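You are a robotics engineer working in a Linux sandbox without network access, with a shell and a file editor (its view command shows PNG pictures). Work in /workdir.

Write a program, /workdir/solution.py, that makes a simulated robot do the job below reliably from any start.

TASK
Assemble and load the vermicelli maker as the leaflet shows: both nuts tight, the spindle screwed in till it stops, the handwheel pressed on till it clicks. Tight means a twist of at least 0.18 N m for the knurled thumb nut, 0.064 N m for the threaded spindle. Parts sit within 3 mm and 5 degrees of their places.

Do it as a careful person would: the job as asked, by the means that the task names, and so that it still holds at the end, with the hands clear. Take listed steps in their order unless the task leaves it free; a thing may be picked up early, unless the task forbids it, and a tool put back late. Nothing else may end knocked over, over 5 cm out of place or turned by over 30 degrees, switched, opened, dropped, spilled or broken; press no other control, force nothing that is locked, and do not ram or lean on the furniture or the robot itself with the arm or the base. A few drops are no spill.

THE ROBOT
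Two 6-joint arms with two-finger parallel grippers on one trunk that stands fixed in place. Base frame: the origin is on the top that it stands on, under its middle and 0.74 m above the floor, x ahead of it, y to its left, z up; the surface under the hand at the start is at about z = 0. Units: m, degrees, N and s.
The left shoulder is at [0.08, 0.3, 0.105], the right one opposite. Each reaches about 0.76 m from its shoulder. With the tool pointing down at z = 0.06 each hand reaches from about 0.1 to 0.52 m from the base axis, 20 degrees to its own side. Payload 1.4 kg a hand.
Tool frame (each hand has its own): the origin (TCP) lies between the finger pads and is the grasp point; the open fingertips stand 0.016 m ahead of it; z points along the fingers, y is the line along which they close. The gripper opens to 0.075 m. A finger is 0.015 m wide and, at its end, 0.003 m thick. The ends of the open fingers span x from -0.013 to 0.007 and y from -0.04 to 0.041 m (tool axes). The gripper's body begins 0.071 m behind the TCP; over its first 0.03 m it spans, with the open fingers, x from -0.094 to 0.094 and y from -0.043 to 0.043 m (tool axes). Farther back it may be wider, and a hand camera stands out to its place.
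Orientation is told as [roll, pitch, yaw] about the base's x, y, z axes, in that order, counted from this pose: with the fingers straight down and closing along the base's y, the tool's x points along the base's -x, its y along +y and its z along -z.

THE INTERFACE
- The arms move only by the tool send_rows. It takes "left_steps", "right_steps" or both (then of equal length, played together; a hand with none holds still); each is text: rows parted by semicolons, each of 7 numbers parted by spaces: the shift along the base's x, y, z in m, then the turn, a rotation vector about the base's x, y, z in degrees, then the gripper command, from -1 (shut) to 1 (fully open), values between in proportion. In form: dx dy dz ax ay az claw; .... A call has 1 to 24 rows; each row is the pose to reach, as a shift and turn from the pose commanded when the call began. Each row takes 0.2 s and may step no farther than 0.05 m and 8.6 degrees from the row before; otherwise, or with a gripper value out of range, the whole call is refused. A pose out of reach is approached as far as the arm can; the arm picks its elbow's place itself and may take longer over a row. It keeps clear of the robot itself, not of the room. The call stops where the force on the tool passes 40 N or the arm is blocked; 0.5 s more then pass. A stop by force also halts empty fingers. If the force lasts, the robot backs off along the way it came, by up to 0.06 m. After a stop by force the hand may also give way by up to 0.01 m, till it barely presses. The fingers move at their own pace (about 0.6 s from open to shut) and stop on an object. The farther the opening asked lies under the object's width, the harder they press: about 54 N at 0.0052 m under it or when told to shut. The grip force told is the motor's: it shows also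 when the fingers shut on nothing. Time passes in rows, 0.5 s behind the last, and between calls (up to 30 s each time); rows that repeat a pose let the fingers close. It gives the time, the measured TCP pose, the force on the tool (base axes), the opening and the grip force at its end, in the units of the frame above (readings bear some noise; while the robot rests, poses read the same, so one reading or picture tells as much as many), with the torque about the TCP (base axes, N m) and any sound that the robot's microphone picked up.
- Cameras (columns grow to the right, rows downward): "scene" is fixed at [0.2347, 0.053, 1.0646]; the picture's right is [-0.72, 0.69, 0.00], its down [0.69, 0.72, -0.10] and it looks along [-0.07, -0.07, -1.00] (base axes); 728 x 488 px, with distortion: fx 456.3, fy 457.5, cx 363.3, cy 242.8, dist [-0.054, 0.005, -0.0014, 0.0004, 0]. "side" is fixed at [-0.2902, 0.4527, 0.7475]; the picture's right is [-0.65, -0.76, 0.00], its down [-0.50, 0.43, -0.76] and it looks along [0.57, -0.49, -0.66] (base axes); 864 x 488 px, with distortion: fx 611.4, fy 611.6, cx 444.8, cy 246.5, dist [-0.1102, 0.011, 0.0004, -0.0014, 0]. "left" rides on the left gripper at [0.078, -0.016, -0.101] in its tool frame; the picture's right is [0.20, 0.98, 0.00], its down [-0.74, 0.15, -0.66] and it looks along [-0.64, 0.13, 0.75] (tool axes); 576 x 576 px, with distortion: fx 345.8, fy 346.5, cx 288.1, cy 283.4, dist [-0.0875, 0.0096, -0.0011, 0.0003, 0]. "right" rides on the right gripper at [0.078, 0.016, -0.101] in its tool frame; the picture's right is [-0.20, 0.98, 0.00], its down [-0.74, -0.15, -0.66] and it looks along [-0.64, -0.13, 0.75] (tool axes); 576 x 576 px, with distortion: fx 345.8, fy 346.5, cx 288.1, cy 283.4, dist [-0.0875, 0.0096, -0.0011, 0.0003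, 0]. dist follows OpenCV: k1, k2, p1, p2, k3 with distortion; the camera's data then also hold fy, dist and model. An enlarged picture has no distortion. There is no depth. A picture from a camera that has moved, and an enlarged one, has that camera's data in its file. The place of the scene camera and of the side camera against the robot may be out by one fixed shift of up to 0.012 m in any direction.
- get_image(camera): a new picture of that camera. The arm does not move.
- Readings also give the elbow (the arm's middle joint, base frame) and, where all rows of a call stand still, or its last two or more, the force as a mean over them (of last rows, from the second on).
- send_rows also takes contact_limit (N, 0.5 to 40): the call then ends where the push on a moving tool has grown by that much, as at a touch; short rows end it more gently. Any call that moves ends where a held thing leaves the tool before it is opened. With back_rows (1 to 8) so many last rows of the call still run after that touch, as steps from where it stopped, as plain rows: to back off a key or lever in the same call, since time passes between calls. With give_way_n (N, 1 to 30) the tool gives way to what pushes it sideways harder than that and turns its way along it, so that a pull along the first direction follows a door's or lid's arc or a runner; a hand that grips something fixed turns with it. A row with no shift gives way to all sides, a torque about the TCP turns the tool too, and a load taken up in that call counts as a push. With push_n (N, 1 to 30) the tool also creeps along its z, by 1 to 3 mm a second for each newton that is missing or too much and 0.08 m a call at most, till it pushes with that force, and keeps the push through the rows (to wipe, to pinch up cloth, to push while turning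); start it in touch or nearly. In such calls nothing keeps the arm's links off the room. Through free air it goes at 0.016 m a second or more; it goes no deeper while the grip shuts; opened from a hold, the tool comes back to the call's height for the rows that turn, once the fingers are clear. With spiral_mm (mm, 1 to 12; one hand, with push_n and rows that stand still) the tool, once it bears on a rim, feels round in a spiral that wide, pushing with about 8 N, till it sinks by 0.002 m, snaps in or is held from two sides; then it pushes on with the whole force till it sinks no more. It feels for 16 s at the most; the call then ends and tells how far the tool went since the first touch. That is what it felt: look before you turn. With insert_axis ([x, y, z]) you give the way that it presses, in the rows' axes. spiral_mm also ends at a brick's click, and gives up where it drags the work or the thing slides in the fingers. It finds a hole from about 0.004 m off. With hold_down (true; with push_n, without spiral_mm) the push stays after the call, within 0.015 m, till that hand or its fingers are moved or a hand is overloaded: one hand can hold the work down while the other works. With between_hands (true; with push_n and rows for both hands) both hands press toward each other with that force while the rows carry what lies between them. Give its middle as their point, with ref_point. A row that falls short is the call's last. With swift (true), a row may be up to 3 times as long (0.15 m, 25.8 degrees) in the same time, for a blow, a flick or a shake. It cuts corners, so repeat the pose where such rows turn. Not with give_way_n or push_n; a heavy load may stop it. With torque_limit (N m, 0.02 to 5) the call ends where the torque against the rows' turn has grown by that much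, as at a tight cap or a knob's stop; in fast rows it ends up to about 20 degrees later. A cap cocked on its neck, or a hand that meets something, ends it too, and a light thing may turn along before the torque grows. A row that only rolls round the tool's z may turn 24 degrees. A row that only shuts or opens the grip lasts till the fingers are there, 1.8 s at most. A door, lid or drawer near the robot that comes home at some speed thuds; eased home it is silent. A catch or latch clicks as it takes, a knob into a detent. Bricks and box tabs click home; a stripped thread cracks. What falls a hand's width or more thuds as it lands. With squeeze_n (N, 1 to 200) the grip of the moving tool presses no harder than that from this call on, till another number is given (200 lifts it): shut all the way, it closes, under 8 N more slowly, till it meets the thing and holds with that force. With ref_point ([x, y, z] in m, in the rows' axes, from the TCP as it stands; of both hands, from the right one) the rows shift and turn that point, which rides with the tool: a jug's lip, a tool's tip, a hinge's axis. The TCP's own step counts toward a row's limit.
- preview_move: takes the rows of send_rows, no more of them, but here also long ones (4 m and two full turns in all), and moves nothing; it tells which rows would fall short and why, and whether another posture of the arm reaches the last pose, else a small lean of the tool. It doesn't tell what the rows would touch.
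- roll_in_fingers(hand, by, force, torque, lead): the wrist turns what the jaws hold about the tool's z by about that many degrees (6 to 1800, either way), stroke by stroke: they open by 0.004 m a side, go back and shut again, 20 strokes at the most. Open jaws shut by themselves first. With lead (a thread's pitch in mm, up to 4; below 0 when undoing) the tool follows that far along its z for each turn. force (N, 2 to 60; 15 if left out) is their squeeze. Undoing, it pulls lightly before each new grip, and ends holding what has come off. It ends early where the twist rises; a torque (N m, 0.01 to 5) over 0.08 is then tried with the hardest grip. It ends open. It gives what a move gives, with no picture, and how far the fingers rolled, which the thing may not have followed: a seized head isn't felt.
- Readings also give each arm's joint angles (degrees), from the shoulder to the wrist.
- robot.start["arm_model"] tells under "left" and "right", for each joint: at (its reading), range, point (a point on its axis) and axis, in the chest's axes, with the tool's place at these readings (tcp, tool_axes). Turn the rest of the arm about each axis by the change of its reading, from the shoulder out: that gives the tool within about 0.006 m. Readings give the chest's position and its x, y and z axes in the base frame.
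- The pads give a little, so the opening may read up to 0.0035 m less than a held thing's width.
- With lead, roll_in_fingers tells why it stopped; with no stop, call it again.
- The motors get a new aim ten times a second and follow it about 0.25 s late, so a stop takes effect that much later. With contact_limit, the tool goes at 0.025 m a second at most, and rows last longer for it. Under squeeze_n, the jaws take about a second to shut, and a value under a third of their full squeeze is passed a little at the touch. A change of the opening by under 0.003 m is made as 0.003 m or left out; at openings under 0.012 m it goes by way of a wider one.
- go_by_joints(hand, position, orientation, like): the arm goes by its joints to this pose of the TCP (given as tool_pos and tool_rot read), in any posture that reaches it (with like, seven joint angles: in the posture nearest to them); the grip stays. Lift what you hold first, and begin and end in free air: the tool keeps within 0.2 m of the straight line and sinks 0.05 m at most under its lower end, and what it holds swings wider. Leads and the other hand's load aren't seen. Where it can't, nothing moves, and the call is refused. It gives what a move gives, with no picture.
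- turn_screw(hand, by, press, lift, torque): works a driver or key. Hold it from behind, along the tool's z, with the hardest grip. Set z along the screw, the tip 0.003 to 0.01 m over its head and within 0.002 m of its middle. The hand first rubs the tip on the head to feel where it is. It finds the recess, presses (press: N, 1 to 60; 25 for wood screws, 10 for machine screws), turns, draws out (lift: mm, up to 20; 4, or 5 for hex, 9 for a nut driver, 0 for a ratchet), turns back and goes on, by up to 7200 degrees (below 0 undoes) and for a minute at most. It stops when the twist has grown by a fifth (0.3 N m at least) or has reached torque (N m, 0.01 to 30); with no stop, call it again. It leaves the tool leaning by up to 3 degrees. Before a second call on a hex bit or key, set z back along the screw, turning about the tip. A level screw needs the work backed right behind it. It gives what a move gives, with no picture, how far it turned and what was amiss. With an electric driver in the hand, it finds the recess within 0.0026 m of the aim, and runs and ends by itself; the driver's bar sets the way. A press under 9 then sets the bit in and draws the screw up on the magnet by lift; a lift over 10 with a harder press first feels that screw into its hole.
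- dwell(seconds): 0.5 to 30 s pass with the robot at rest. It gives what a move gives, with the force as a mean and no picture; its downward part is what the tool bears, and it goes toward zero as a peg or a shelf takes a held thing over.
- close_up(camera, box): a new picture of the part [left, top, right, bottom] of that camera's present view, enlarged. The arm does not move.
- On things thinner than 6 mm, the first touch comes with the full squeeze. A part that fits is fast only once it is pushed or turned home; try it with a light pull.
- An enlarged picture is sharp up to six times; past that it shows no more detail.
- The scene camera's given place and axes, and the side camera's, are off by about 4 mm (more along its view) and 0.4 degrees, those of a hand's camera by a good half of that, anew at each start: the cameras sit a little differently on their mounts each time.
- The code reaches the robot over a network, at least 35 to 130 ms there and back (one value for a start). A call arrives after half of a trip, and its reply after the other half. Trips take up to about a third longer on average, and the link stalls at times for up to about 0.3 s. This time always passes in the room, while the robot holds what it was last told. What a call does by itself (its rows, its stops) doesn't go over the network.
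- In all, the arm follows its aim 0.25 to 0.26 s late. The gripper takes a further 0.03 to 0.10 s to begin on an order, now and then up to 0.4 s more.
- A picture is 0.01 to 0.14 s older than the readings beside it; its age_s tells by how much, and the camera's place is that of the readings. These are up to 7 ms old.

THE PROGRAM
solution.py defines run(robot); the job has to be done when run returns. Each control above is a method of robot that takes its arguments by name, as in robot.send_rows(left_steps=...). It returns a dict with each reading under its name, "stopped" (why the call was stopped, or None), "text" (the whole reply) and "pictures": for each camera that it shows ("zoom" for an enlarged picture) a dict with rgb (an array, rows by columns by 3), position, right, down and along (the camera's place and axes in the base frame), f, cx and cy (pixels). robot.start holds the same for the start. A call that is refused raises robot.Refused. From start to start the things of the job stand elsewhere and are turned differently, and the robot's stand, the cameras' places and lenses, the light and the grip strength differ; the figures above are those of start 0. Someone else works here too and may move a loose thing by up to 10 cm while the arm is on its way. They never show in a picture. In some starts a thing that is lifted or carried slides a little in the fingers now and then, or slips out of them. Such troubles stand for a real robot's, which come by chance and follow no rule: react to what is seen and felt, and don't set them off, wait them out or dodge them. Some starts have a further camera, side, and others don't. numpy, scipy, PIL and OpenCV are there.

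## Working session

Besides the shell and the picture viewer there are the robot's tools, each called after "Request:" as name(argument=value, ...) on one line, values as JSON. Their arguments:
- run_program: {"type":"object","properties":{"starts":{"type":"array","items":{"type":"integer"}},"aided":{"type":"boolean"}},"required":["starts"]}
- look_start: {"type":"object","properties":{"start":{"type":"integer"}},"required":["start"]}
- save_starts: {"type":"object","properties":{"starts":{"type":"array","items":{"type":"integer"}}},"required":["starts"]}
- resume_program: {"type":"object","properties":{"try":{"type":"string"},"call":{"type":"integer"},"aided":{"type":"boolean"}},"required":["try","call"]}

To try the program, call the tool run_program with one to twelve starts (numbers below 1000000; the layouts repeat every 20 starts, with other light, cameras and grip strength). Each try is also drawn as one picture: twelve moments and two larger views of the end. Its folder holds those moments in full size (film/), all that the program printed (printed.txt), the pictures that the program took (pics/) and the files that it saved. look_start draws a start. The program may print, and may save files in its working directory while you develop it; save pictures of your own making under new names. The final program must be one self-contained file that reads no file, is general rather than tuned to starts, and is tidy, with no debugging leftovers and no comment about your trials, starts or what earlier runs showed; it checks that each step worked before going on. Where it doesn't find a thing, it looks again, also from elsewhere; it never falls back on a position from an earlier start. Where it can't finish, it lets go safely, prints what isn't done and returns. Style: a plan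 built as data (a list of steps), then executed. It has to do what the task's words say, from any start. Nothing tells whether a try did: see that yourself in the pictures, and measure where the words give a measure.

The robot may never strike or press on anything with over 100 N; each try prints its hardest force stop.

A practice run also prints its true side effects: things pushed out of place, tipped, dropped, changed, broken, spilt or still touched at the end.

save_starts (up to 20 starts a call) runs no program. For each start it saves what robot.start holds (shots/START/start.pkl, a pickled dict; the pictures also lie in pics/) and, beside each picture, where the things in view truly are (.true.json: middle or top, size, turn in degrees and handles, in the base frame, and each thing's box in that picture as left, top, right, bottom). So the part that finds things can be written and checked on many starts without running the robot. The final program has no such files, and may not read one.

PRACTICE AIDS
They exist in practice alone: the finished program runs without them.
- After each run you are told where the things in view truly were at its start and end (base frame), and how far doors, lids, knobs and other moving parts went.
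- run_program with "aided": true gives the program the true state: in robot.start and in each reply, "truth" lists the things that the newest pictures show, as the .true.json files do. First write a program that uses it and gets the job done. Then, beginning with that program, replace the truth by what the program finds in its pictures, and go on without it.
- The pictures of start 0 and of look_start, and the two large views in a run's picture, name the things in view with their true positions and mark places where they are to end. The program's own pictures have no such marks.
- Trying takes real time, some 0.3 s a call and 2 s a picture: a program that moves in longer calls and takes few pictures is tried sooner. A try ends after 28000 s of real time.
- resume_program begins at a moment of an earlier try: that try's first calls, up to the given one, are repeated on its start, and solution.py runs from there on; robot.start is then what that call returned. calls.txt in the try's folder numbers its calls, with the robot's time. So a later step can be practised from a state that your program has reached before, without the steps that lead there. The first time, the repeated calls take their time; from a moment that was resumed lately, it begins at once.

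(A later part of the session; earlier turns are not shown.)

```bash
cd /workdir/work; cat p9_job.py
```

```text
# ---------------------------------------------------------------- the plan

@dataclass
class Step:
    """One thing to do. Heights are those of the part's foot, in the stand's frame (m, N, N m).

    The part begins to enter at mouth and ends at place; onto names the part that has the opening for it.
    With nested that part lies loose itself, so that it can be pushed off the axis. With above_rim the fingers can't
    follow the part in, and it drops the last bit. play is how far it can lie off centre.
    """
    action: str
    part: str
    mouth: float
    place: float
    side: float = 0.0
    onto: str = None
    nested: bool = False
    above_rim: bool = False
    play: float = 0.0
    pitch: float = 0.0
    twist: float = 0.0
    force: float = 0.0

    def __str__(self):
        return f"{self.action} the {self.part}"

    @property
    def kind(self):
        return self.part.split()[-1]


PLAN = [
    Step("lay", "die", 0.056, 0.050, above_rim=True, play=0.0006),
    Step("lay", "barrel", 0.068, 0.054, onto="die", nested=True, play=0.0008),
    Step("lay", "dough", 0.122, 0.054, onto="barrel", nested=True, above_rim=True, play=0.002),
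    Step("lay", "piston", 0.122, 0.112, onto="barrel", nested=True, play=0.001),
    Step("lay", "crossbar", 0.163, 0.141, play=0.0013),
    Step("lay", "right nut", 0.163, 0.1587, side=-POST / 1000),
    Step("screw", "right nut", 0.1587, 0.151, side=-POST / 1000, pitch=0.00125, twist=0.18),
    Step("lay", "left nut", 0.163, 0.1587, side=POST / 1000),
    Step("screw", "left nut", 0.1587, 0.151, side=POST / 1000, pitch=0.00125, twist=0.18),
    Step("lay", "spindle", 0.157, 0.146, onto="crossbar"),
    Step("screw", "spindle", 0.146, 0.1363, onto="crossbar", pitch=0.00175, twist=0.064),
    Step("press", "handwheel", 0.2303, 0.2163, onto="spindle", force=36.0),
]


# ---------------------------------------------------------------- choosing how to hold a part

HOVER = 0.005
ENOUGH_ROOM = 0.005
WIDE, NARROW = 0.022, 0.008
LOOSE_SQUEEZE, SOFT_SQUEEZE, FULL_SQUEEZE = 1.0, 3.2, 200.0


@dataclass
class Hold:
    """A way to take a part that lies at T; tool is in the part's frame, worth is mostly the room round the hand (m)."""
    worth: float
    arm: Arm
    grip: Grip
    T: np.ndarray
    tool: np.ndarray


def comfort(arm, joints):
    """A little worth (m) for postures that keep away from the joints' ends."""
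    margin = min(arm.chain.margin(q) for q in joints)
    return 0.0002 * min(margin, 12) + 0.0007 * min(margin - 6, 0) - 0.00002 * abs(joints[0][5])


def within_wrist(arm, tool):
    """A quick test that leaves out the attitudes which face the arm's own foot."""
    outward = unit(tool[:2, 3] - arm.chain.base[:2])
    return outward @ tool[:2, 2] > -0.7 and np.hypot(*tool[:2, 2]) - outward @ tool[:2, 0] > -0.4


class Planner:
    """Rates the ways to pick up, put in and set down the part of one step."""

    def __init__(self, cell, step):
        self.cell, self.step, self.shape = cell, step, SHAPES[step.kind]
        self.axis = (0.0, step.side)

    @property
    def centre(self):
        """Where the opening for the part is, in the stand's frame."""
        under = self.cell.mounted.get(self.step.onto)
        return np.array([*(self.axis if under is None else under.T[:2, 3]), self.step.mouth])

    def near_centre(self, position, within):
        """A position, drawn sideways to within so much of the opening's axis."""
        off = position[:2] - self.centre[:2]
        return np.array([*(self.centre[:2] + unit(off) * min(np.linalg.norm(off), within)), position[2]])

    def lowest(self, grip, held):
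        """How deep the hand may carry the part."""
        fingers = apply(inv(held), hand_skin(round(1000 * grip.width), 1, 3))
        over_rim = fingers[np.hypot(*fingers[:, :2].T) < self.shape.high[0] + 0.012, 2].min()
        return max(self.step.place, self.step.mouth - over_rim + 0.0015) if self.step.above_rim else self.step.place

    def placing(self, arm, grip, held, without=()):
        """How well the arm can put the part in, and the tool's pose over the mouth at the best turn about its axis."""
        cell, step, best, reserve = self.cell, self.step, (-np.inf, None), 0.0 if arm.load else 0.012
        obstacles = cell.obstacles(arm, without, with_arm=False)
        centre, lowest = self.centre, self.lowest(grip, held)
        for spin in (0, 180) if step.kind == "crossbar" else range(-180, 180, 10):
            high, low = (cell.stand @ pose([*centre[:2], z], rot([0, 0, spin])) @ inv(held) for z in (step.mouth + HOVER, lowest))
            joints = arm.reach_all([shifted(high, reserve * UP), low]) if within_wrist(arm, high) else None
            if joints:
                room = min(arm.clearance(q, obstacles, gap=grip.opening(NARROW), spacing=6, loaded=False) for q in joints)
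                pushing = arm.chain.margin(arm.chain.bearing(joints[1], apply(cell.stand, centre), -step.force * UP))
                worth = min(room, 0.016) + comfort(arm, joints) + 0.0005 * min(pushing - 3, 0)
                best = max(best, (worth, high), key=lambda o: o[0])
        return best

    def picking(self, arm, grip, T, tool, obstacles):
        """How well the arm can take a part that lies at T."""
        goal = T @ tool
        if goal[2, 2] > -0.45 or not within_wrist(arm, goal):
            return -np.inf
        joints = arm.reach_all([goal, goal @ pose([0, 0, -0.045]), shifted(goal, 0.035 * UP)])
        if not joints:
            return -np.inf
        room = min(arm.clearance(q, obstacles, gap=grip.opening(more), spacing=6)
                   for q, more in ((joints[0], WIDE), (joints[0], 0.0), (joints[1], WIDE)))
        sights, camera = apply(T, around(self.shape.middle, 0.008)), apply(goal @ pose([0, 0, -0.035]), arm.mount[:3, 3])
        hidden = obstacles.hides(sights, camera, 0.0).mean() if room > ENOUGH_ROOM else 0.0
        lever = abs(np.cross(apply(T, self.shape.middle) - apply(goal, PAD), UP) @ goal[:3, 1]) if grip.soft else 0.0
        return min(room, 0.016) + comfort(arm, joints) - 0.004 * abs(goal[2, 1]) - 0.005 * hidden - 0.8 * lever

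    def pickings(self, arm, part, usual):
        """For each grip and lean, usual or not, the best way round the part."""
        obstacles = self.cell.obstacles(arm, [part], with_arm=False)
        ends = [part.T] + [turned(part.T, 180 * part.T[:3, 0], part.middle)] * (part.kind in REVERSIBLE)
        for grip, T in itertools.product(GRIPS[part.kind], ends):
            leans = grip.leans if usual else [lean for lean in range(-170, 181, 10) if lean not in grip.leans]
            for lean, sideways in itertools.product(leans, grip.sideways):
                tools = [grip.tool(spin, lean, sideways) for spin in grip.spins]
                fingers = apply(tools[0], hand_skin(round(1000 * grip.opening(0.006)), arm.mirror, 3))
                if usual or self.shape.distance(fingers).min() > 0.001:
                    worth, tool = max(((self.picking(arm, grip, T, tool, obstacles), tool) for tool in tools), key=lambda o: o[0])
                    if worth > ENOUGH_ROOM:
                        log('    picking', arm.side, grip.pads, lean, sideways, mm(worth)) if DBG.get('verbose') else None #dbg
                        yield Hold(worth, arm, grip, T, tool)

    def direct_hold(self, part):
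        """The hold that suits both the picking and the placing, if there is one."""
        options = []
        arms = sorted(self.cell.arms, key=lambda a: np.linalg.norm(a.chain.base - part.middle))
        for arm, usual in itertools.product(arms, (True, False)):
            for hold in self.pickings(arm, part, usual):
                placing = self.placing(arm, hold.grip, inv(hold.tool), [part])[0] if hold.tool[2, 2] < 0.2 else -np.inf
                if placing > ENOUGH_ROOM:
                    end_on = max(1 - angle(apply(hold.tool, arm.mount[:3, 3]), UP) / 30, 0)
                    manner = 0.003 * hold.tool[2, 2] ** 2 - 0.006 * end_on
                    options.append((min(hold.worth, placing) + 0.2 * (hold.worth + placing) + manner, hold))
                    log('  hold', arm.side, hold.grip.pads, round(angle(hold.tool[:3, 2], -UP)), mm(hold.worth), mm(placing)) #dbg
            if any(worth > 0.013 for worth, _ in options):
                break
        return max(options, key=lambda o: o[0], default=(0, None))[1]

    def attitudes(self, arm, grip, held):
        """The tool's leans at which it can set the part down, each with the part's pose; the most upright first."""
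        hand, options = hand_skin(round(1000 * grip.opening(WIDE)), arm.mirror, 10), []
        for lean in range(-60, 61, 5):
            T = lying_on(self.shape, leaning(0, lean) @ held[:3, :3], np.zeros(3))
            if (apply(T @ inv(held), hand)[:, 2] + fingertip_allowance(hand)).min() > 0.007:
                options.append(T)
        return sorted(options, key=tilt)

    def laying(self, arm, grip, held, without=()):
        """Where the arm can set the part down most nearly upright, or None.

        A part that will not stand is laid across the arm's reach, where the hand can next lean either way over it.
        """
        obstacles, spots = self.cell.obstacles(arm, without, with_arm=False), self.cell.free_spots(arm)
        outline, yaws = self.shape.edges(UP, 0.008)[0], (0, 30, -30, 60, -60, 90, -90)
        for T, spot, k in itertools.product(self.attitudes(arm, grip, held), spots, range(len(yaws))):
            place = pose(spot, rot([0, 0, heading(spot - arm.chain.base) + yaws[k if tilt(T) < 60 else -1 - k]])) @ T
            tool = place @ inv(held)
            free = obstacles.distance(apply(place, outline) + 0.006 * UP).min() > 0.004
            joints = free and arm.reach_all([tool, shifted(tool, 0.03 * UP), tool @ pose([0, 0, -0.04])])
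            if joints and all(arm.clearance(q, obstacles, gap=grip.opening(WIDE), loaded=False) > 0.007 for q in joints):
                return place
        return None

    def turning_hold(self, part):
        """The hold with which a part can be set down most nearly upright, if that is any gain."""
        holds = [hold for arm in self.cell.arms for usual in (True, False) for hold in self.pickings(arm, part, usual)]
        bounds = [min(map(tilt, self.attitudes(hold.arm, hold.grip, inv(hold.tool))), default=180) for hold in holds]
        best, least = None, np.inf
        for bound, hold in sorted(zip(bounds, holds), key=lambda o: o[0] - 1000 * o[1].worth):
            place = self.laying(hold.arm, hold.grip, inv(hold.tool), [part]) if bound - 1000 * hold.worth < least else None
            if place is not None and tilt(place) < max(tilt(hold.T) - 30, 12) and tilt(place) - 1000 * hold.worth < least:
                best, least = hold, tilt(place) - 1000 * hold.worth
                log('  turning', hold.arm.side, hold.grip.pads, round(angle(hold.tool[:3, 2], -UP)), mm(hold.worth), round(tilt(place)), mm(place[:3, 3])) #dbg
        return best


class Strokes:
    """Turns a part on its thread, stroke by stroke, with the hand swinging about the thread's axis."""

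    SQUEEZE_PER_TWIST = 90.0

    def __init__(self, planner, arm):
        self.planner, self.arm, self.cell, step = planner, arm, planner.cell, planner.step
        self.grip = GRIPS[step.kind][0]
        self.open, self.axis = self.grip.opening(0.011), planner.centre[:2]
        obstacles = Group(self.cell.things(without=[self.cell.mounted[step.part]]))
        home = heading(apply(inv(self.cell.stand), arm.chain.base) - planner.centre) + 180
        options = [(-np.inf, None, 0, 0)]
        for lean in range(20, 46, 5):
            self.hold, run = self.grip.tool(0, lean), []
            for spin in home + np.arange(-110, 111, 5):
                joints = [arm.errors.joints(self.tool(spin, z)) for z in (step.place, step.mouth + 0.002)]
                free = all(margin > 5 for _, margin in joints) and arm.clearance(joints[0][0], obstacles, gap=self.open) > 0.008
                run = run + [spin] if free else []
                if run:
                    options.append((min(run[-1] - run[0], 130) - 0.5 * lean, self.hold, run[-1], max(run[0], run[-1] - 130)))
        self.worth, self.hold, self.first, self.last = max(options, key=lambda o: o[0])
        self.spin = self.middle = (self.first + self.last) / 2
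        self.height, self.advance = step.mouth, step.pitch * (self.first - self.last) / 360

    def tool(self, spin, height):
        return self.cell.stand @ pose([*self.axis, height], rot([0, 0, spin])) @ self.hold

    def aim_at(self, T):
        """Take the thread's axis and the part's height from where the part was seen."""
        foot = self.planner.near_centre(T[:3, 3], 0.0028)
        self.axis, self.height = foot[:2], foot[2]

    def arc(self, spin, stride, descent=0.0):
        """Rows that swing the hand on to another turn, sinking on the way."""
        count, rows = int(abs(spin - self.spin) / stride) + 2, [self.arm.aim]
        for turn, z in zip(np.linspace(self.spin, spin, count), self.height - np.linspace(0, descent, count)):
            rows.append(self.arm.errors.joints(self.tool(turn, z), rows[-1])[0])
        self.spin, self.height = spin, self.height - descent
        return rows[1:]

    def turn(self, count, squeeze):
        """Quick strokes with a light grip, which slips once the part is home."""
        for _ in range(count):
            back = self.arc(self.first, 17)
            forth = self.arc(self.last, 17, np.clip(self.height - self.planner.step.place, 0, self.advance))
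            openings = [self.open] * (len(back) + 1) + [0.0] * len(forth)
            self.arm.follow(back + [back[-1]] + forth, openings, swift=True, squeeze_n=squeeze)
            log('    stroke', mm(self.height), mm(self.arm.gap), self.arm.reading[self.arm.side + '_moment']) #dbg
        self.release()

    def release(self):
        self.arm.grip(self.open)
        self.arm.follow(self.arc(self.middle, 7))

    def resistance(self, count):
        """The torques against a slow turn, as the motors tell them."""
        torques = []
        for _ in range(count):
            self.arm.follow(self.arc(self.spin - 7, 1.0))
            torques.append(self.arm.reading[self.arm.side + "_moment"][2])
        log('    resistance', torques, mm(self.arm.gap), self.arm.reading[self.arm.side + '_grasp_force']) #dbg
        return torques

    def tighten(self, twist):
        """Turn slowly with a grip that slips at about this twist. Gives the greatest twist felt beyond the arm's friction."""
        self.arm.follow(self.arc(min(self.middle + 38, self.first), 7))
        friction = np.mean(self.resistance(3))
        self.arm.grip(0.0, squeeze_n=self.SQUEEZE_PER_TWIST * twist)
        felt = max(self.resistance(5)) - friction
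        self.release()
        return felt


# ---------------------------------------------------------------- carrying out a step

class Worker:
    """Carries out one step with whichever arm suits it; the other arm watches."""
< truncated lines 280-546 >
..._watcher([self.arm.q])

    def pictures(self, wide):
        """Close pictures of the mouth from both hands, placed in the stand's frame."""
        cell, views, doubtful = self.cell, [], [] if self.holding else [self.part]
        for eye in (cell.other(self.arm).eye, self.arm.eye):
            if wide:
                eye.stand = None
                view = eye.zoom(cell.stand_corners())
                found = cell.see_stand(eye, [view], 0.012, without=doubtful)
                log('  wide', eye.name, round(found.score, 2), found.count, dd(found.T, cell.stand)); keep('wide' + eye.name, cell.assembly(doubtful), found.T, [view], cell.hands(eye)) #dbg
                if found.score < 0.4:
                    raise Trouble("the stand is not where it was")
                eye.stand = found.T
            middle = apply(eye.stand, self.planner.centre + 0.25 * self.shape.high[2] * UP)
            view = eye.zoom(around(middle, max(0.045, self.part.radius + 0.012)))
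            found = cell.see_stand(eye, [view], loose=(0.001, 0.15, 0.3), without=doubtful)
            log('  near', eye.name, round(found.score, 2), found.count, dd(found.T, eye.stand)); keep('near' + eye.name, cell.assembly(doubtful), found.T, [view], cell.hands(eye)) #dbg
            if found.score < 0.45 and not wide:
                return self.pictures(True)
            eye.stand, view.T = found.T, inv(found.T) @ view.T
            views.append(view)
        cell.stand = self.arm.eye.stand
        return views

    @property
    def hand(self):
        """The working hand as a placed shape in the stand's frame."""
        return hand_shape(round(self.arm.gap * 1000), self.arm.mirror, False), inv(self.cell.stand) @ self.arm.T

    def measure(self, views, guesses, lean=4.0, search=0.0):
        """The best fit of the part in the pictures, in the stand's frame; lean is how far it may lean off the guesses."""
        prior = stiffness(max(0.003, search), (lean, lean, 4.0))
        blockers = [(self.cell.assembly(without=[self.part]), np.eye(4)), self.hand]
        fits = [fit(self.look, T, views, prior, blockers, search) for T in guesses]
        found = fit(self.look, max(fits, key=lambda f: f.score).T, views, prior, blockers, coarse=2)
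        log('  part', round(found.score, 2), getattr(found, 'each', ''), found.count, dd(found.T, guesses[0]), 'at', mm(found.T[:3, 3] - self.planner.centre), 'tilt', round(tilt(found.T), 1), len(guesses)); keep('part' + self.part.kind, self.look, found.T, views, blockers) #dbg
        return found

    def sight(self, wide=False):
        """Measure with both hand cameras where the part is in the stand's frame."""
        arm, views = self.arm, self.pictures(wide)
        guess = self.carried if self.holding else self.part.T
        doubt, lean = (unit(guess[:3, 3] - views[1].eye), 4.0) if self.holding else (UP, 0.3)
        found = self.measure(views, [guess], lean)
        if wide or found.score < 0.65:
            guesses = [shifted(guess, k * doubt) for k in (0, -0.008, -0.004, -0.002, 0.002, 0.004, 0.008)]
            others = self.measure(views, guesses, lean), self.measure(views, [guess], lean, 0.006)
            found = max(found, *others, key=lambda f: f.score)
        if found.score < 0.35:
            raise Trouble("it is lost from sight")
        if self.holding:
            arm.held = inv(arm.T) @ self.cell.stand @ found.T
        if self.holding and self.step.side and wide:
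            self.see_stud(views, found.T)
        self.part.T = found.T if self.holding else pose(self.planner.near_centre(found.T[:3, 3], self.step.play))
        return found.T

    def see_stud(self, views, T):
        """Measure the stud under a part that hovers at T: the crossbar, which fills the pictures, has play on it."""
        blockers, prior = [self.hand, (self.shape, T)], stiffness((0.0015, 0.0015, 0.0005), 0.02)
        guesses = scattered(pose([0, self.step.side, 0]), 0.0012)
        found = max((fit(SHAPES["stud"], guess, views, prior, blockers, coarse=2) for guess in guesses), key=lambda f: f.score)
        log('  stud', round(found.score, 2), found.count, dd(found.T, guesses[0])[:3]) #dbg
        if found.score > 0.6 and found.count > 15:
            self.planner.axis = found.T[:2, 3]

    def see_seated(self, wide, need):
        """Look at a part that was let go at the mouth, and count it as mounted if it sits in its place.

        Gives the fit that it has where it lies otherwise.
        """
        step, centre = self.step, self.planner.centre
        self.part.T = place = pose([*centre[:2], step.place])
        views = self.pictures(wide)
        seated = self.measure(views, scattered(place, 0.002), 0.02)
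        other = seated
        if seated.score < 0.6:
            higher = [pose([*centre[:2], z]) for z in np.linspace(step.place, step.mouth, 4)]
            askew = [turned(higher[-1], by * rot([0, 0, yaw])[:, 0]) for by in (12, 25) for yaw in range(0, 360, 60)]
            other = self.measure(views, higher + askew)
        if other.score < 0.55:
            fallen = [lying_on(self.shape, R, centre) for R in attitudes(step.kind, (0, 45, 90, 180))]
            other = max(other, self.measure(views, fallen, 8.0, 0.014), key=lambda f: f.score)

        def in_place(found):
            off = found.T[:3, 3] - place[:3, 3]
            return np.hypot(*off[:2]) < 0.0045 and abs(off[2]) < 0.0025 and tilt(found.T) < 6

        fits = in_place(seated) and seated.score > need and (in_place(other) or other.score < seated.score + 0.1)
        if self.clicked if step.force else fits:
            self.part.T = levelled(seated.T, self.planner.near_centre(np.append(seated.T[:2, 3], step.place), step.play))
            self.cell.mounted[step.part] = self.part
        return other

    def search_stand(self):
        """Look for a part that was let go at the mouth: it may be in its place or lie askew there."""
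        self.arm.grip(FULL_OPENING)
        self.go_over(0.03)
        self.cell.forget(self.part)
        found = self.see_seated(True, 0.35 if self.entered else 0.52)
        if self.step.part not in self.cell.mounted and found.score > 0.55:
            self.part.T = self.cell.stand @ found.T
            self.cell.add_loose(self.part)

    # ------------------------------------------------ putting in

    @property
    def carried(self):
        """The held part's pose in the stand's frame, by the arm's readings."""
        return inv(self.cell.stand) @ self.arm.T @ self.arm.held

    @property
    def height(self):
        return self.carried[2, 3]

    def tool_for(self, height):
        """The tool's pose that has the held part upright over the mouth, its foot at this height.

        Once a nested part has entered, it is led to the axis and takes its opening along.
        """
        centre = self.planner.axis if self.step.nested and self.entered else self.planner.centre[:2]
        T = levelled(self.carried, [*centre, height])
        if self.step.kind == "crossbar":
            T = turned(T, [0, 0, -wrap(heading(T[:3, 0]), 180)])
        return self.cell.stand @ T @ inv(self.arm.held)

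    def line_up(self, wide):
        """Hover the part just over the mouth, by sight."""
        for attempt in range(3):
            T = self.sight(wide and not attempt)
            off = np.linalg.norm(T[:2, 3] - self.planner.centre[:2])
            if off < 0.001 and tilt(T) < 1.0 and T[2, 3] < self.step.mouth + HOVER + 0.002:
                break
            self.arm.settle(self.tool_for(self.step.mouth + HOVER))

    def bring(self):
        arm = self.arm
        self.hover = inv(self.cell.stand) @ self.planner.placing(arm, self.grip, arm.held)[1]
        self.go_over(0.012)
        if not self.sits_well():
            raise Trouble("it has slid in the fingers")
        self.line_up(True)

    def lower(self, height, force):
        """Lower the held part. Pressing draws the soft arm sideways, so a nested part is aimed a little deeper instead."""
        arm = self.arm
        if force and self.step.nested:
            height, force = height - 0.002, 0.0
        goal = self.tool_for(height)
        count = int(np.clip(np.linalg.norm(goal[:3, 3] - arm.T[:3, 3]) / 0.0012, 6, 16))
        arm.ease(arm.pressing(arm.line(goal, count, arm.q), force))
        log('  lowered', dd(arm.T, goal), arm.reading[arm.side + '_ft_force']) #dbg

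    def rise(self):
        """Draw the held part straight up, clear of the mouth."""
        up = self.step.mouth + HOVER - self.height
        if up > 0:
            self.arm.ease(self.arm.line(shifted(self.arm.T, up * UP), 8, self.arm.q))

    def feel(self, radius, force):
        """Rub the part lightly round the mouth, in a spiral out and in again."""
        arm = self.arm
        goal, path = self.tool_for(self.step.mouth - 0.001), [arm.q]
        for share in np.linspace(0, 1, 38):
            offset = radius * np.sin(np.pi * share) * rot([0, 0, 1080 * share])[:, 0]
            path += arm.line(shifted(goal, offset), 1, path[-1])
        arm.ease(arm.pressing(path[1:], force))
        log('  felt', dd(arm.T, goal), arm.reading[arm.side + '_ft_force']) #dbg

    def work_down(self, height, within):
        """Lower the held part to a height, rubbing it free where it catches. Gives whether it got there."""
        self.lower(height, 1.0)
        if self.height > height + 0.001:
            self.feel(self.spiral, 2.0)
        return self.sight()[2, 3] < height + within

    def insert(self):
        """Fetch the part and start it into its opening. Gives whether it is in the fingers; if not, it is in place."""
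        step = self.step
        if step.part not in self.cell.mounted:
            self.fetch()
        if not self.holding:
            return False
        self.bring()
        for self.spiral in (0.002, 0.003, 0.004, 0.005):
            self.entered = self.work_down(step.mouth - 0.004, 0.002)
            if self.entered:
                return True
            self.rise()
            self.line_up(False)
        raise Trouble("it does not go in")

    def let_go(self):
        """Open the fingers, draw back and see that the part is in its place."""
        arm, step = self.arm, self.step
        arm.ease([arm.q] * 2, 1.0)
        arm.grip(self.grip.opening(NARROW))
        arm.load = None
        arm.follow(arm.line(arm.errors.true(arm.aim) @ pose([0, 0, -0.02]), 5))
        self.see_seated(False, 0.35)
        if step.part not in self.cell.mounted:
            raise Trouble("it is not in its place")

    # ------------------------------------------------ the actions

    def lay(self):
        if self.insert():
            lowest = self.planner.lowest(self.grip, self.arm.held)
            for _ in range(2):
                if self.height > lowest + 0.0008:
                    self.lower(lowest, 0.0 if self.step.above_rim else 1.5)
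                    if self.sight()[2, 3] > lowest + (0.008 if self.grip.soft else 0.002):
                        self.feel(0.002, 3.0)
            self.let_go()

    def press(self):
        if not self.clicked and self.insert():
            arm, aims = self.arm, []
            for force in np.linspace(3, self.step.force, 9):
                aims += arm.pressing(arm.line(self.tool_for(self.height), 1, arm.q), force)
                arm.follow(arm.trembling(list(np.linspace(arm.aim, aims[-1], 6)[1:]) + aims[-1:] * 4, 1.0, 0.6))
                log('  press', force, mm(self.height), arm.reading[arm.side + '_ft_force'], arm.reading[arm.side + '_moment'], round(arm.chain.margin(aims[-1]), 1), dd(arm.T, self.tool_for(self.height))) #dbg
                if self.clicked:
                    break
            arm.follow(list(np.linspace(arm.aim, aims[0], 10)))
            if not self.clicked:
                raise Trouble("it does not click")
            self.sight()
            self.let_go()

    def screw(self):
        cell, step, last = self.cell, self.step, self.cell.last_arm
        self.part = cell.mounted[step.part]
        strokes = max((Strokes(self.planner, arm) for arm in cell.arms), key=lambda s: s.worth + 15 * (s.arm is last))
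        if strokes.worth < 10:
            raise Trouble("no room to turn it")
        arm, strokes.height = strokes.arm, self.part.T[2, 3]
        self.arm, self.grip = arm, strokes.grip
        log('  strokes', arm.side, round(strokes.first), round(strokes.last), round(angle(strokes.hold[:3, 2], -UP))) #dbg
        if arm is not last:
            cell.tuck(cell.other(arm))
        spins = strokes.middle, *np.linspace(strokes.first, strokes.last, 6)
        self.post_watcher([arm.errors.joints(strokes.tool(spin, strokes.height))[0] for spin in spins])
        arm.grip(strokes.open)
        arm.travel(arm.errors.joints(strokes.tool(strokes.middle, strokes.height) @ pose([0, 0, -0.022]))[0])
        strokes.aim_at(self.sight(True))
        arm.ease(arm.line(strokes.tool(strokes.middle, strokes.height), 8))
        squeeze, twist = 9.0, 0.17 + step.twist
        for _ in range(15):
            before, count = strokes.height, int(np.clip((strokes.height - step.place) / strokes.advance + 3, 3, 9))
            strokes.turn(count, squeeze)
            self.part.T[2, 3] = strokes.height
            strokes.aim_at(self.sight())
            followed = (before - strokes.height) / strokes.advance
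            if strokes.height < step.place + 0.0015 and followed < count - 1.5:
                felt = strokes.tighten(twist)
                log('  tightened', twist, round(felt, 3)) #dbg
                if felt > 0.05 + step.twist:
                    print(f"the {step.part} has stopped turning under {felt:.2f} N m")
                    return arm.follow(arm.line(arm.errors.true(arm.aim) @ pose([0, 0, -0.025]), 5))
                twist = min(1.15 * twist, 0.5)
            elif followed < 1:
                squeeze = min(1.6 * squeeze, 30.0)
        raise Trouble("it does not get tight")


def finish(cell, failed):
    """Take the hands away. A worker that failed first sets down what it still holds."""
    try:
        if failed:
            failed.recover()
            if failed.holding:
                failed.set_down()
        for arm in cell.arms:
            cell.tuck(arm)
    except Trouble as trouble:
        print(f"the hands could not be cleared: {trouble}")


def run(robot):
    cell = Cell(robot)
    survey, worker, todo = Survey(cell), None, list(PLAN)
    try:
        survey.begin()
        while todo:
            log('STEP', todo[0].action, todo[0].part); save(cell, survey, f'before_{len(PLAN) - len(todo)}') #dbg
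            worker = Worker(survey, todo[0])
            worker.carry_out()
            print(f"done: {todo.pop(0)}")
            cell.last_arm, worker = worker.arm, None
    except Trouble as trouble:
        print(f"stopped: {trouble}. Not done: " + ", ".join(map(str, todo)))
    finish(cell, worker)
    if not todo:
        print("the vermicelli maker is assembled and loaded")
```

```bash
cd /workdir/work; cat t_det.py; cat p8_find.py
```

```text
from sv import *
import time,os
NAME={'rack':'spindle board','board':'barrel board','spindle':'threaded spindle','barrel':'press barrel'}
ims=[]; LOG=[]; DBG['verbose']=os.environ.get('V')
def log(*a): LOG.append(' '.join(map(str,a)))
import dev; dev.log=log
for s in map(int,sys.argv[1:]) if sys.argv[1:] else STARTS:
    D=data(s); t0=time.time(); tiles=[View(p) for p in D['tiles']]; views=[View(D['whole']['scene'])]+tiles; LOG.clear()
    cell=Cell(type('R',(),{'start':D['start']})()); cell.note(D['reading'])
    def zoom(P):
        c=P.mean(axis=0); v=max(tiles,key=lambda v:np.min(np.r_[v.project(c)[0][0],v.size-v.project(c)[0][0]])); return v
    cell.scene.zoom=zoom
    S=Survey(cell); S.find_furnishings(TopView(views),cell.scene)
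    for v in views: v.T=cell.scene.T
    v=TopView(views); S.study(v,cell.scene); out=[]
    tr=lambda kind:[t for t in D['things'] if t['name'].endswith(NAME.get(kind,kind))]
    off=cell.stand[:3,3]-tr('stand')[0]['centre']; off[2]=0
    for p in [*cell.fixed.values(),*cell.loose.values()]:
        if p.kind not in SHAPES: continue
        m=p.middle-off; t=min(tr(p.kind),key=lambda t:np.linalg.norm(m-t['centre'])); e=np.linalg.norm(m-t['centre'])
        if e>.005 or abs(tilt(p.T)-t['tilt'])>5 or 0<p.score<.7: out.append(f"{p.kind} {p.score:.2f} e{np.rint(mm(m-t['centre'])).astype(int).tolist()} t{tilt(p.T):.0f}/{t['tilt']}")
    print(s,round(time.time()-t0),'s',len(cell.fixed),'missing',S.missing(),'n',len(LOG),' | '.join(out))
    if len(sys.argv)>1: print('\n'.join(LOG))
    ims.append(draw(v,[(t.shape,t.T) for t in [*cell.fixed.values(),*cell.loose.values()] if t.kind in SHAPES]))
sheet(ims[:6],'a.png',2,1000)


# ---------------------------------------------------------------- finding things

AREA = np.array([[0.0, -0.72], [0.76, 0.72]])
TABLE_COLOUR = np.array([0.483, 0.64, 0.562], np.float32)
COLOURS = {
    "green": ((125, 0.13, 0.22), (175, 0.42, 2.0)),
    "blue": ((195, 0.25, 0.15), (235, 1.0, 2.0)),
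    "red": ((-10, 0.42, 0.2), (18, 1.0, 2.0)),
    "pink": ((-40, 0.25, 0.25), (-8, 0.8, 2.0)),
    "tan": ((20, 0.12, 0.15), (62, 1.0, 2.0)),
    "white": ((-60, 0.0, 0.55), (300, 0.14, 2.0)),
    "steel": ((-60, 0.0, 0.35), (300, 0.2, 2.0)),
    "dark": ((-60, 0.0, 0.0), (300, 1.0, 0.42)),
}


@dataclass
class Look:
    """How a thing shows from above: a colour that fills a share of a patch (m) round its middle.

    tipped are its tilts where it lies over a board's edge, fallen those in which it may lie otherwise than upright.
    """
    colour: str
    patch: float
    share: float
    tipped: tuple = ()
    fallen: tuple = ()
    yaws: range = None
    rolls: bool = False


LOOKS = {
    "stand": Look("blue", 0.1, 0.4, yaws=range(0, 180, 4)),
    "board": Look("tan", 0.2, 0.55, yaws=range(0, 180, 3)),
    "leaflet": Look("not green", 0.1, 0.8, yaws=range(-30, 31, 2)),
    "crossbar": Look("blue", 0.06, 0.12, (), (90, 180, 270), yaws=range(0, 180, 4)),
    "handwheel": Look("dark", 0.07, 0.15, (10,), (150,)),
    "piston": Look("red", 0.04, 0.25, (15,), (135, 180)),
    "dough": Look("white", 0.03, 0.4, (14,), (90,), rolls=True),
    "spindle": Look("steel", 0.03, 0.15, (), (84, 98), rolls=True),
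    "barrel": Look("not green", 0.04, 0.1, (14,), (90,)),
    "die": Look("tan", 0.04, 0.4, (13,), (90, 180)),
    "nut": Look("tan", 0.02, 0.3, (14, 32, 50), (45, 90, 180)),
}


def attitudes(kind, tilts):
    """The turns of a thing that is tilted by these angles, in all directions."""
    turns = []
    for by in tilts:
        count = int(np.pi * SHAPES[kind].high[2] * np.sin(np.radians(by)) / 0.008 + 8) if by % 180 else 1
        turns += [rot([0, 0, yaw]) @ rot([0, by, 0]) for yaw in LOOKS[kind].yaws or np.arange(count) * 360 / count]
    return turns


def lying_on(shape, R, spot):
    """The pose of a turned shape that rests on a level spot."""
    height = -((np.vstack(shape.corners) - shape.middle) @ R[2]).min()
    return pose(spot + height * UP - R @ shape.middle, R)


def resting(shape, R, view, pixel, floor):
    """The pose of a turned shape that rests on a floor and has its middle at a pixel."""
    T = lying_on(shape, R, floor * UP)
    middle = apply(T, shape.middle)
    return shifted(T, view.on_level(pixel, middle[2]) - middle)


class TopView(View):
    """One camera's pictures of the table, joined and redrawn as if it looked straight down."""

    PIXEL = 0.00125

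    def __init__(self, views):
        eye, size = views[0].eye, tuple(int(n) for n in (AREA[1] - AREA[0])[::-1] / self.PIXEL)
        cx, cy = (AREA[1] - eye[:2])[::-1] / self.PIXEL
        super().__init__(dict(rgb=np.zeros((size[1], size[0], 3)), f=eye[2] / self.PIXEL, cx=cx, cy=cy),
                         pose(eye, np.array([[0, -1, 0], [-1, 0, 0], [0, 0, -1]])))
        self.covered = np.zeros(size[::-1], bool)
        grid = np.dstack([*np.meshgrid(np.arange(size[0]), np.arange(size[1])), np.ones(size[::-1])])
        rays = (grid - [cx, cy, 0]).reshape(-1, 3) * [1, 1, self.f] @ self.T[:3, :3].T
        for view in views:
            pixels, depth = view.project(eye + rays)
            seen = (view.inside(pixels, 1) & (depth > 0)).reshape(size[::-1])
            self.rgb[seen] = view.sample(pixels.reshape(*seen.shape, 2), 0.5)[seen]
            self.covered |= seen
        smooth = self.blurred(1.2)
        hue, saturation, _ = np.moveaxis(cv2.cvtColor(smooth / 255, cv2.COLOR_RGB2HSV), 2, 0)
        greenish = (np.abs(hue - 140) < 45) & (saturation > 0.15)
        table = np.median(smooth[greenish], axis=0) if greenish.any() else 255 * TABLE_COLOUR
        self.hsv = cv2.cvtColor(smooth * (TABLE_COLOUR / table), cv2.COLOR_RGB2HSV)
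        self.hsv[..., 0] = wrap(self.hsv[..., 0] - 120) + 120

    def edges(self, image, ignored):
        """The image's edge maps, spread a little, without the ignored pixels."""
        inner = cv2.erode(self.covered.astype(np.uint8), disc(3)) & ~ignored
        return np.array([cv2.GaussianBlur(cv2.dilate(m, None), (0, 0), 0.8) for m in edge_maps(image) * inner])

    def coloured(self, name):
        inside = cv2.inRange(self.hsv, *map(np.float32, COLOURS[name.split()[-1]])) > 0
        return (inside != name.startswith("not")) & self.covered

    def share(self, mask, patch):
        return cv2.blur(mask.astype(np.float32), (int(patch / self.PIXEL) | 1,) * 2)

    def silhouette(self, placed, margin=0.0):
        """The pixels that placed shapes cover."""
        mask = np.zeros(self.covered.shape, np.uint8)
        for shape, T in placed:
            for piece in shape.corners:
                pixels, depth = self.project(apply(T, piece))
                if depth.min() > 0.02:
                    cv2.fillConvexPoly(mask, cv2.convexHull(np.rint(pixels).astype(np.int32)), 1)
        return cv2.distanceTransform(1 - mask, cv2.DIST_L2, 3) * self.PIXEL <= margin

    def candidates(self, kind, edges, taken, count, fallen=False):
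        """The poses, outside the taken pixels, at which a thing's outline lies best on the edges."""
        shape, look = SHAPES[kind], LOOKS[kind]
        turns = attitudes(kind, (0, *look.tipped) + (look.fallen if fallen or look.rolls else ()))
        allowed = (self.share(self.coloured(look.colour), look.patch) >= look.share) & self.covered & ~taken
        cell, floor = int(0.1 * self.f), 0.005 if kind in GRIPS else 0.0
        edges = np.pad(edges, ((0, 0), (cell, cell), (cell, cell)))
        best, which = np.zeros(allowed.shape, np.float32), np.zeros(allowed.shape, int)
        for top, left in itertools.product(*(range(0, n, cell) for n in allowed.shape)):
            rows, columns = np.nonzero(allowed[top:top + cell, left:left + cell])
            if not len(rows):
                continue
            low, size = np.array([left + columns.min(), top + rows.min()]), np.array([np.ptp(columns), np.ptp(rows)]) + 1
            box = slice(low[1], low[1] + size[1]), slice(low[0], low[0] + size[0])
            for k, R in enumerate(turns):
                outline = Outline(shape, resting(shape, R, self, low + size // 2, floor), self, spacing=4.0)
                total = np.zeros(size[::-1], np.float32)
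                for (u, v), way in zip(np.rint(outline.pixels).astype(int) - size // 2 + cell, direction_bins(outline.normals)):
                    total += edges[way, v:v + size[1], u:u + size[0]]
                total /= len(outline.pixels) + 8
                which[box][total > best[box]] = k
                best[box] = np.maximum(best[box], total)
        best[~allowed], found = 0, []
        while len(found) < count and best.max() > 0.3:
            v, u = np.unravel_index(np.argmax(best), best.shape)
            found.append(resting(shape, turns[which[v, u]], self, (u, v), floor))
            if DBG.get('verbose'): print('     cand', kind, round(float(best[v, u]), 2), mm(Thing(kind, shape, found[-1]).middle), round(tilt(found[-1]))) #dbg
            cv2.circle(best, (int(u), int(v)), int(0.6 * np.max(shape.high - shape.low) / self.PIXEL), 0, -1)
        return found

    def table_end(self):
        """The y of the table's left end, if the view shows it."""
        table = cv2.morphologyEx(self.coloured("green").astype(np.uint8), cv2.MORPH_OPEN, np.ones((9, 9))) > 0
        beyond = self.covered & ~self.coloured("pink")
        ends = [u for v, u in enumerate(np.argmax(table, axis=1)) if u > 12 and beyond[v, u - 12]]
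        if len(ends) > 80 and np.percentile(ends, 10) > np.percentile(ends, 40) - 12:
            return self.on_level((np.percentile(ends, 25), 0), 0.0)[1]
        return None

    def over_table(self):
        table = np.zeros(self.covered.shape, np.uint8)
        green = cv2.morphologyEx(self.coloured("green").astype(np.uint8), cv2.MORPH_OPEN, disc(7))
        if green.any():
            cv2.fillConvexPoly(table, cv2.convexHull(cv2.findNonZero(green)), 1)
        return table > 0

    def cloth(self, taken):
        """The pixels of cloths on the table: pink or yellow patches, outside the taken pixels, that are bigger than a part."""
        cloth, table = np.zeros_like(taken), self.over_table()
        for colour in ("pink", "tan"):
            mask = cv2.morphologyEx(self.coloured(colour).astype(np.uint8), cv2.MORPH_CLOSE, disc(2)) & table & ~taken
            _, labels, sizes, _ = cv2.connectedComponentsWithStats(cv2.morphologyEx(mask, cv2.MORPH_OPEN, disc(8)))
            cloth |= (sizes[labels, cv2.CC_STAT_AREA] * self.PIXEL ** 2 > 0.004) & (labels > 0)
        return cv2.morphologyEx(cloth.astype(np.uint8), cv2.MORPH_CLOSE, disc(14)) > 0

    def mounds(self, mask):
        """A shape that heaps up over the masked pixels."""
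        depth, shape = cv2.distanceTransform(mask.astype(np.uint8), cv2.DIST_L2, 5), Cloth()
        while depth.max() * self.PIXEL > 0.016:
            v, u = np.unravel_index(np.argmax(depth), depth.shape)
            radius, at = 1000 * self.PIXEL * depth[v, u], 1000 * self.on_level((u, v), 0.01)[:2]
            shape.tube(0, 0.5 * radius, radius, at=at).tube(0, 1.1 * radius, 0.6 * radius, at=at)
            cv2.circle(depth, (int(u), int(v)), int(1.1 * depth[v, u]), 0, -1)
        return shape


def disc(radius):
    return cv2.getStructuringElement(cv2.MORPH_ELLIPSE, (2 * radius + 1,) * 2)


def merit(part):
    return part.score - 0.2 * (tilt(part.T) > 70 and not LOOKS[part.kind].rolls)


def among(part, others, within):
    return any(t.kind == part.kind and np.linalg.norm(t.middle - part.middle) < within for t in others)


def identify(kind, guess, view, blockers, supports):
    """The attitude and pose, near a guess, in which a part fits a picture best."""
    shape, look = SHAPES[kind], LOOKS[kind]
    middle = apply(guess, shape.middle)
    ways = np.array([rot([0, 0, yaw])[:, 0] for yaw in range(0, 360, 15)])
    raised = supports.distance([*middle[:2], 0.005] + (shape.high[0] + 0.003) * ways) < 0
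    pixel, floor = view.project(middle)[0][0], 0.008 * raised.mean()

    def best(turns):
        guesses = [resting(shape, R, view, pixel, floor) for R in turns]
        found = [fit(shape, T, [view], stiffness((0.01, 0.01, 0.004), 6), blockers, 0.008, coarse=2) for T in guesses]
        return max(found, key=lambda f: f.score - 0.04 * (4 < tilt(f.T) < 70))

    def like_guess(by):
        turns = attitudes(kind, [by])
        count = None if abs(tilt(guess) - by) > 20 and len(turns) < 17 else 4
        return sorted(turns, key=lambda R: angle(R[:, 2], guess[:3, 2]))[:count]

    if look.yaws:
        flat = rot([0, 0, heading(guess[:3, 1]) - 90])
        families = [[flat @ rot([dip, 0, 0]) @ rot([0, by, 0]) for dip in (-7, 0, 7)] for by in (0, *look.fallen)]
    else:
        downhill = unit(-(raised - raised.mean()) @ ways)
        families = [[np.eye(3)] + [rot(by * np.cross(UP, downhill)) for by in look.tipped if downhill.any()]]
        families += [like_guess(by) for by in look.fallen]
    found = [best(turns) for turns in families]
    if DBG.get('verbose'): print('     id', [(round(tilt(f.T)), round(f.score, 2), round(f.evidence)) for f in found]) #dbg
    return max(found, key=lambda f: f.count * f.score ** 3 * (1.0 if f is found[0] else 0.8))


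def grounded(shape, T, eye, supports):
    """A pose moved along the line of sight until the shape rests on its supports."""
    ray, points = unit(T[:3, 3] - eye), skin([1000 * piece for piece in shape.corners], 3)
    T = shifted(T, -0.015 * ray)
    for _ in range(6):
        T = shifted(T, ray * np.clip(supports.distance(apply(T, points)).min(), -0.01, 0.02))
    return T


class Survey:
    """Finds the stand, the furnishings and the loose parts, with the scene camera first and then from the hands."""

    def __init__(self, cell):
        self.cell = cell
        self.mapped, self.disproved = False, []

    def missing(self):
        """The kinds of parts that are neither mounted, held nor known to lie somewhere."""
        cell = self.cell
        known = [*cell.loose.values(), *cell.mounted.values(), *(arm.load for arm in cell.arms if arm.load)]
        needed = {step.part: step.kind for step in PLAN}.values()
        return list((Counter(needed) - Counter(thing.kind for thing in known)).elements())

    def scene_view(self):
        cell = self.cell
        for arm in cell.arms:
            cell.tuck(arm)
        grid = [(x, y, 0) for x in np.linspace(0.05, 0.62, 12) for y in np.linspace(-0.55, 0.55, 22)]
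        return [cell.scene.whole()] + cell.scene.tiles(np.array(grid))

    def hand_looks(self, arms=None, near=None):
        """Bring the hands' cameras over one stretch of the table after another, first of all near a place."""
        cell = self.cell
        stretches = (0.36, 0.42), (0.38, 0.2), (0.42, 0.0), (0.22, 0.08), (0.22, 0.45)
        looks = [(arm, (x, -arm.mirror * y), (0, -20, 20)) for x, y in stretches for arm in arms or cell.arms]
        if near is not None:
            arm = min(cell.arms, key=lambda a: np.linalg.norm(a.chain.base - near))
            inward = near[:2] + 0.08 * unit((arm.chain.base - near)[:2])
            looks[:0] = [(arm, near[:2], (0, -20, 20)), (arm, inward, (0, -20, 20)),
                         (arm, near[:2], (-50, -35)), (arm, near[:2], (50, 35))]
        for arm, target, swings in looks:
            cell.tuck(cell.other(arm))
            obstacles = cell.obstacles(arm)
            options = cell.viewpoints(arm, np.append(target, 0), (0.34, 0.3), (58, 50, 68), swings)
            q = next((q for q, _ in options if arm.clearance(q, obstacles) > 0.03), None)
            if q is not None:
                arm.grip(FULL_OPENING)
                arm.travel(q)
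                yield arm.eye

    def begin(self):
        """Get to know the table and the arms' errors."""
        cell = self.cell
        for arm in cell.arms:
            arm.glide(turned(shifted(arm.T, 0.07 * UP), [0, -20, 0]))
        views = self.scene_view()
        self.find_furnishings(TopView(views), cell.scene)
        if cell.stand is None:
            for eye in self.hand_looks():
                self.find_furnishings(TopView([eye.whole()]), eye)
                if cell.stand is not None:
                    break
            else:
                raise Trouble("the stand can't be found")
        for view in views:
            view.T = cell.scene.T
        self.study(TopView(views), cell.scene)
        for arm in cell.arms:
            cell.calibrate(arm)
            cell.tuck(arm)
        for eye in self.hand_looks(cell.arms[:1]) if "wall" not in cell.fixed else ():
            self.study(TopView([eye.whole()]), eye)
            if "wall" in cell.fixed:
                break

    def look_over(self):
        """Look for all that is missing with the scene camera."""
        self.study(TopView(self.scene_view()), self.cell.scene)

    def search(self, kind, near):
        """Look from the hands until a part of this kind is plainly seen; else keep the likeliest one."""
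        cell, doubtful = self.cell, []
        for eye in self.hand_looks(near=near):
            self.study(TopView([eye.whole()]), eye)
            doubtful += [cell.loose.pop(part.name) for part in cell.lying(kind) if part.score < 0.66]
            if cell.lying(kind):
                return
        if doubtful:
            cell.add_loose(max(doubtful, key=merit))

    def review(self):
        """Forget the loose parts that the scene camera shows to have gone. Gives whether there were any."""
        cell, count = self.cell, len(self.cell.loose)
        for part in [part for part in cell.loose.values() if part.eye is cell.scene]:
            hidden = cell.hands(cell.scene) + cell.things(without=[part], with_cloth=False)
            if Group(hidden).hides(around(part.middle, part.radius) + part.radius * UP, cell.scene.T[:3, 3], 0.01).mean() > 0.25:
                continue
            view = cell.scene.zoom(around(part.middle, part.radius + 0.015))
            found = fit(part.shape, part.T, [view], stiffness(0.004, 3.0), hidden, 0.008)
            log('  review', part.name, round(found.score, 2), round(part.score, 2), found.count, dd(found.T, part.T)) #dbg
            if found.count > 30 and found.score < 0.7 * part.score:
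                del cell.loose[part.name]
        return len(cell.loose) < count

    def find_stand(self):
        """Find the stand anew, wherever it may have been moved to."""
        cell = self.cell
        top = TopView(self.scene_view())
        robot = top.silhouette(cell.hands(cell.scene), 0.01)
        guesses = [turned(T, [0, 0, 180 * (T[:3, 0] @ cell.stand[:3, 0] < 0)])
                   for T in top.candidates("stand", top.edges(top.rgb, robot), robot, 2)]
        prior = stiffness((0.01, 0.01, 0.001), (0.1, 0.1, 3))
        found = max((fit(cell.assembly(), T, [top], prior, cell.hands(cell.scene)) for T in [cell.stand, *guesses]),
                    key=lambda f: f.score)
        log('  stand', round(found.score, 2), dd(found.T, cell.stand)) #dbg
        if found.score > 0.45:
            cell.stand = found.T

    def find_furnishings(self, top, eye):
        """The stand, the boards and the leaflet. Their sizes also tell how high the scene camera is."""
        cell = self.cell
        robot, beyond = top.silhouette(cell.hands(eye), 0.01), cv2.erode(top.over_table().astype(np.uint8), disc(6)) == 0
        table = View(dict(rgb=np.dstack([60 * top.coloured("green")] * 3), f=top.f, cx=top.centre[0], cy=top.centre[1]), top.T)
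        placed = {}
        for kind, view, count in (("stand", top, 1), ("board", top, 2), ("leaflet", table, 1)):
            taken = robot | top.silhouette([(SHAPES[name.split()[-1]], f.T) for name, f in placed.items()])
            for k, guess in enumerate(top.candidates(kind, top.edges(view.rgb, beyond), taken, count)):
                options = [(kind, guess)] + [("rack", turned(guess, [0, 0, yaw])) for yaw in (0, 180) if kind == "board"]
                fits = [(name, fit(SHAPES[name], T, [view], stiffness((0.01, 0.01, 0.008), (0.1, 0.1, 3)), cell.hands(eye)))
                        for name, T in options]
                name, found = max(fits, key=lambda o: o[1].evidence)
                log('  found', name, round(found.score, 2), mm(found.T[:3, 3]), round(heading(found.T[:3, 0]), 1)) #dbg
                if found.score > (0.4 if kind == "leaflet" else 0.55):
                    placed[name if kind != "board" else f"{k} {name}"] = found
        heights = [f.T[2, 3] for name, f in placed.items() if name != "leaflet"]
        if heights and eye is cell.scene:
            eye.T = shifted(eye.T, -np.mean(heights) * UP)
        for name, found in placed.items():
            T = pose([*top.on_level(top.project(found.T[:3, 3])[0][0], np.mean(heights or [0]))[:2], 0],
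                     rot([0, 0, heading(found.T[:3, 0])]))
            if name == "stand":
                cell.stand = turned(T, [0, 0, 180 * (T[0, 0] < 0)])
            else:
                cell.fixed.setdefault(name, Thing(name, SHAPES[name.split()[-1]], T))

    def study(self, top, eye):
        """Take from a top view the table's end, the cloths and the missing parts."""
        cell = self.cell
        end = top.table_end() if "wall" not in cell.fixed else None
        if end is not None:
            wall = Shape().block((-900, 0, 0), (1200, 300, 900), edges=False)
            cell.fixed["wall"] = Thing("wall", wall, pose([0, end - 0.02, 0]))
        boards = top.silhouette([(t.shape, t.T) for t in cell.fixed.values() if t.kind in ("board", "rack")])
        rims = cv2.morphologyEx(boards.astype(np.uint8), cv2.MORPH_GRADIENT, disc(3)) > 0
        tall = [t for t in cell.fixed.values() if t.kind in ("mast", "leaflet", "plate")] + list(cell.loose.values())
        taken = top.silhouette(cell.hands(eye), 0.01) | top.silhouette([(t.shape, t.T) for t in tall], 0.002)
        stand = top.silhouette([(SHAPES["stand"], cell.stand)] + [(p.shape, cell.stand @ p.T) for p in cell.mounted.values()])
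        cloth = top.cloth(taken | stand | boards | rims)
        fresh = top.mounds(cloth & ~np.asarray(self.mapped))
        if fresh.tubes:
            cell.fixed[f"{len(cell.fixed)} cloth"] = Thing("cloth", fresh, np.eye(4))
        self.mapped = self.mapped | (top.covered & ~taken)
        taken |= (cv2.erode(cloth.astype(np.uint8), disc(6)) > 0) | ~top.over_table()
        seat = top.silhouette([(Shape().tube(40, 165, 40), cell.stand)])
        self.find_parts(top, eye, top.edges(top.rgb, rims), taken | seat, stand)

    def find_parts(self, top, eye, edges, taken, stand):
        """Search for the parts as they usually lie, then as if fallen over. Each find hides its pixels from the rest."""
        cell, examined, options = self.cell, [], []
        for (fallen, need), kind in itertools.product(((False, 0.72), (False, 0.5), (True, 0.4)), LOOKS):
            count = self.missing().count(kind)
            if not count:
                continue
            guesses = top.candidates(kind, edges, taken | (stand & (kind == "crossbar")), count + 2, fallen)
            if kind == "spindle":
                guesses[:0] = cell.holders()
            for part in (Thing(kind, SHAPES[kind], guess) for guess in guesses):
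                certain = sum(p.kind == kind and merit(p) > 0.8 and p.name == kind for p in options)
                if certain < count and not among(part, examined, 0.006):
                    examined.append(Thing(kind, part.shape, part.T))
                    if self.examine(part, eye) and (merit(part) > 0.8 or not among(part, self.disproved, 0.015)):
                        options.append(part)
            for part in sorted(options, key=merit, reverse=True):
                if part.name == kind and merit(part) > need and self.accept(part):
                    taken = taken | top.silhouette([(part.shape, part.T)], 0.001)

    def examine(self, part, eye):
        """Take a close look at a guessed part. Gives whether it could lie there."""
        cell = self.cell
        supports, blockers = cell.supports(), cell.hands(eye) + cell.things(with_cloth=False)
        view = eye.zoom(around(part.middle, part.radius + 0.012))
        found = identify(part.kind, part.T, view, blockers, supports)
        in_holder = part.kind == "spindle" and tilt(found.T) < 60
        if in_holder and any(np.linalg.norm(found.T[:3, 3] - T[:3, 3]) > 0.015 for T in cell.holders()):
            return False
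        part.eye = eye
        part.T, part.score = found.T if in_holder else grounded(part.shape, found.T, view.eye, supports), found.score
        log('  option', part.kind, round(found.score, 2), found.count, mm(part.middle), round(tilt(part.T)), mm(part.T[2, 3] - found.T[2, 3])); keep('id' + part.kind, part.shape, found.T, [view], blockers) #dbg
        return found.count > 25 and abs(part.T[2, 3] - found.T[2, 3]) < 0.015 and part.middle[2] < 0.02 + part.radius

    def accept(self, part):
        cell = self.cell
        outline = apply(part.T, part.shape.edges(UP, 0.004)[0])
        free = all(t.shape.distance(apply(inv(t.T), [part.middle]))[0] > 0.005 and np.linalg.norm(t.middle - part.middle) > 0.024
                   and t.shape.distance(apply(inv(t.T), outline)).min() > -0.0025 for t in cell.loose.values())
        if free and part.kind in self.missing():
            cell.add_loose(part)
        return part.name in cell.loose
```

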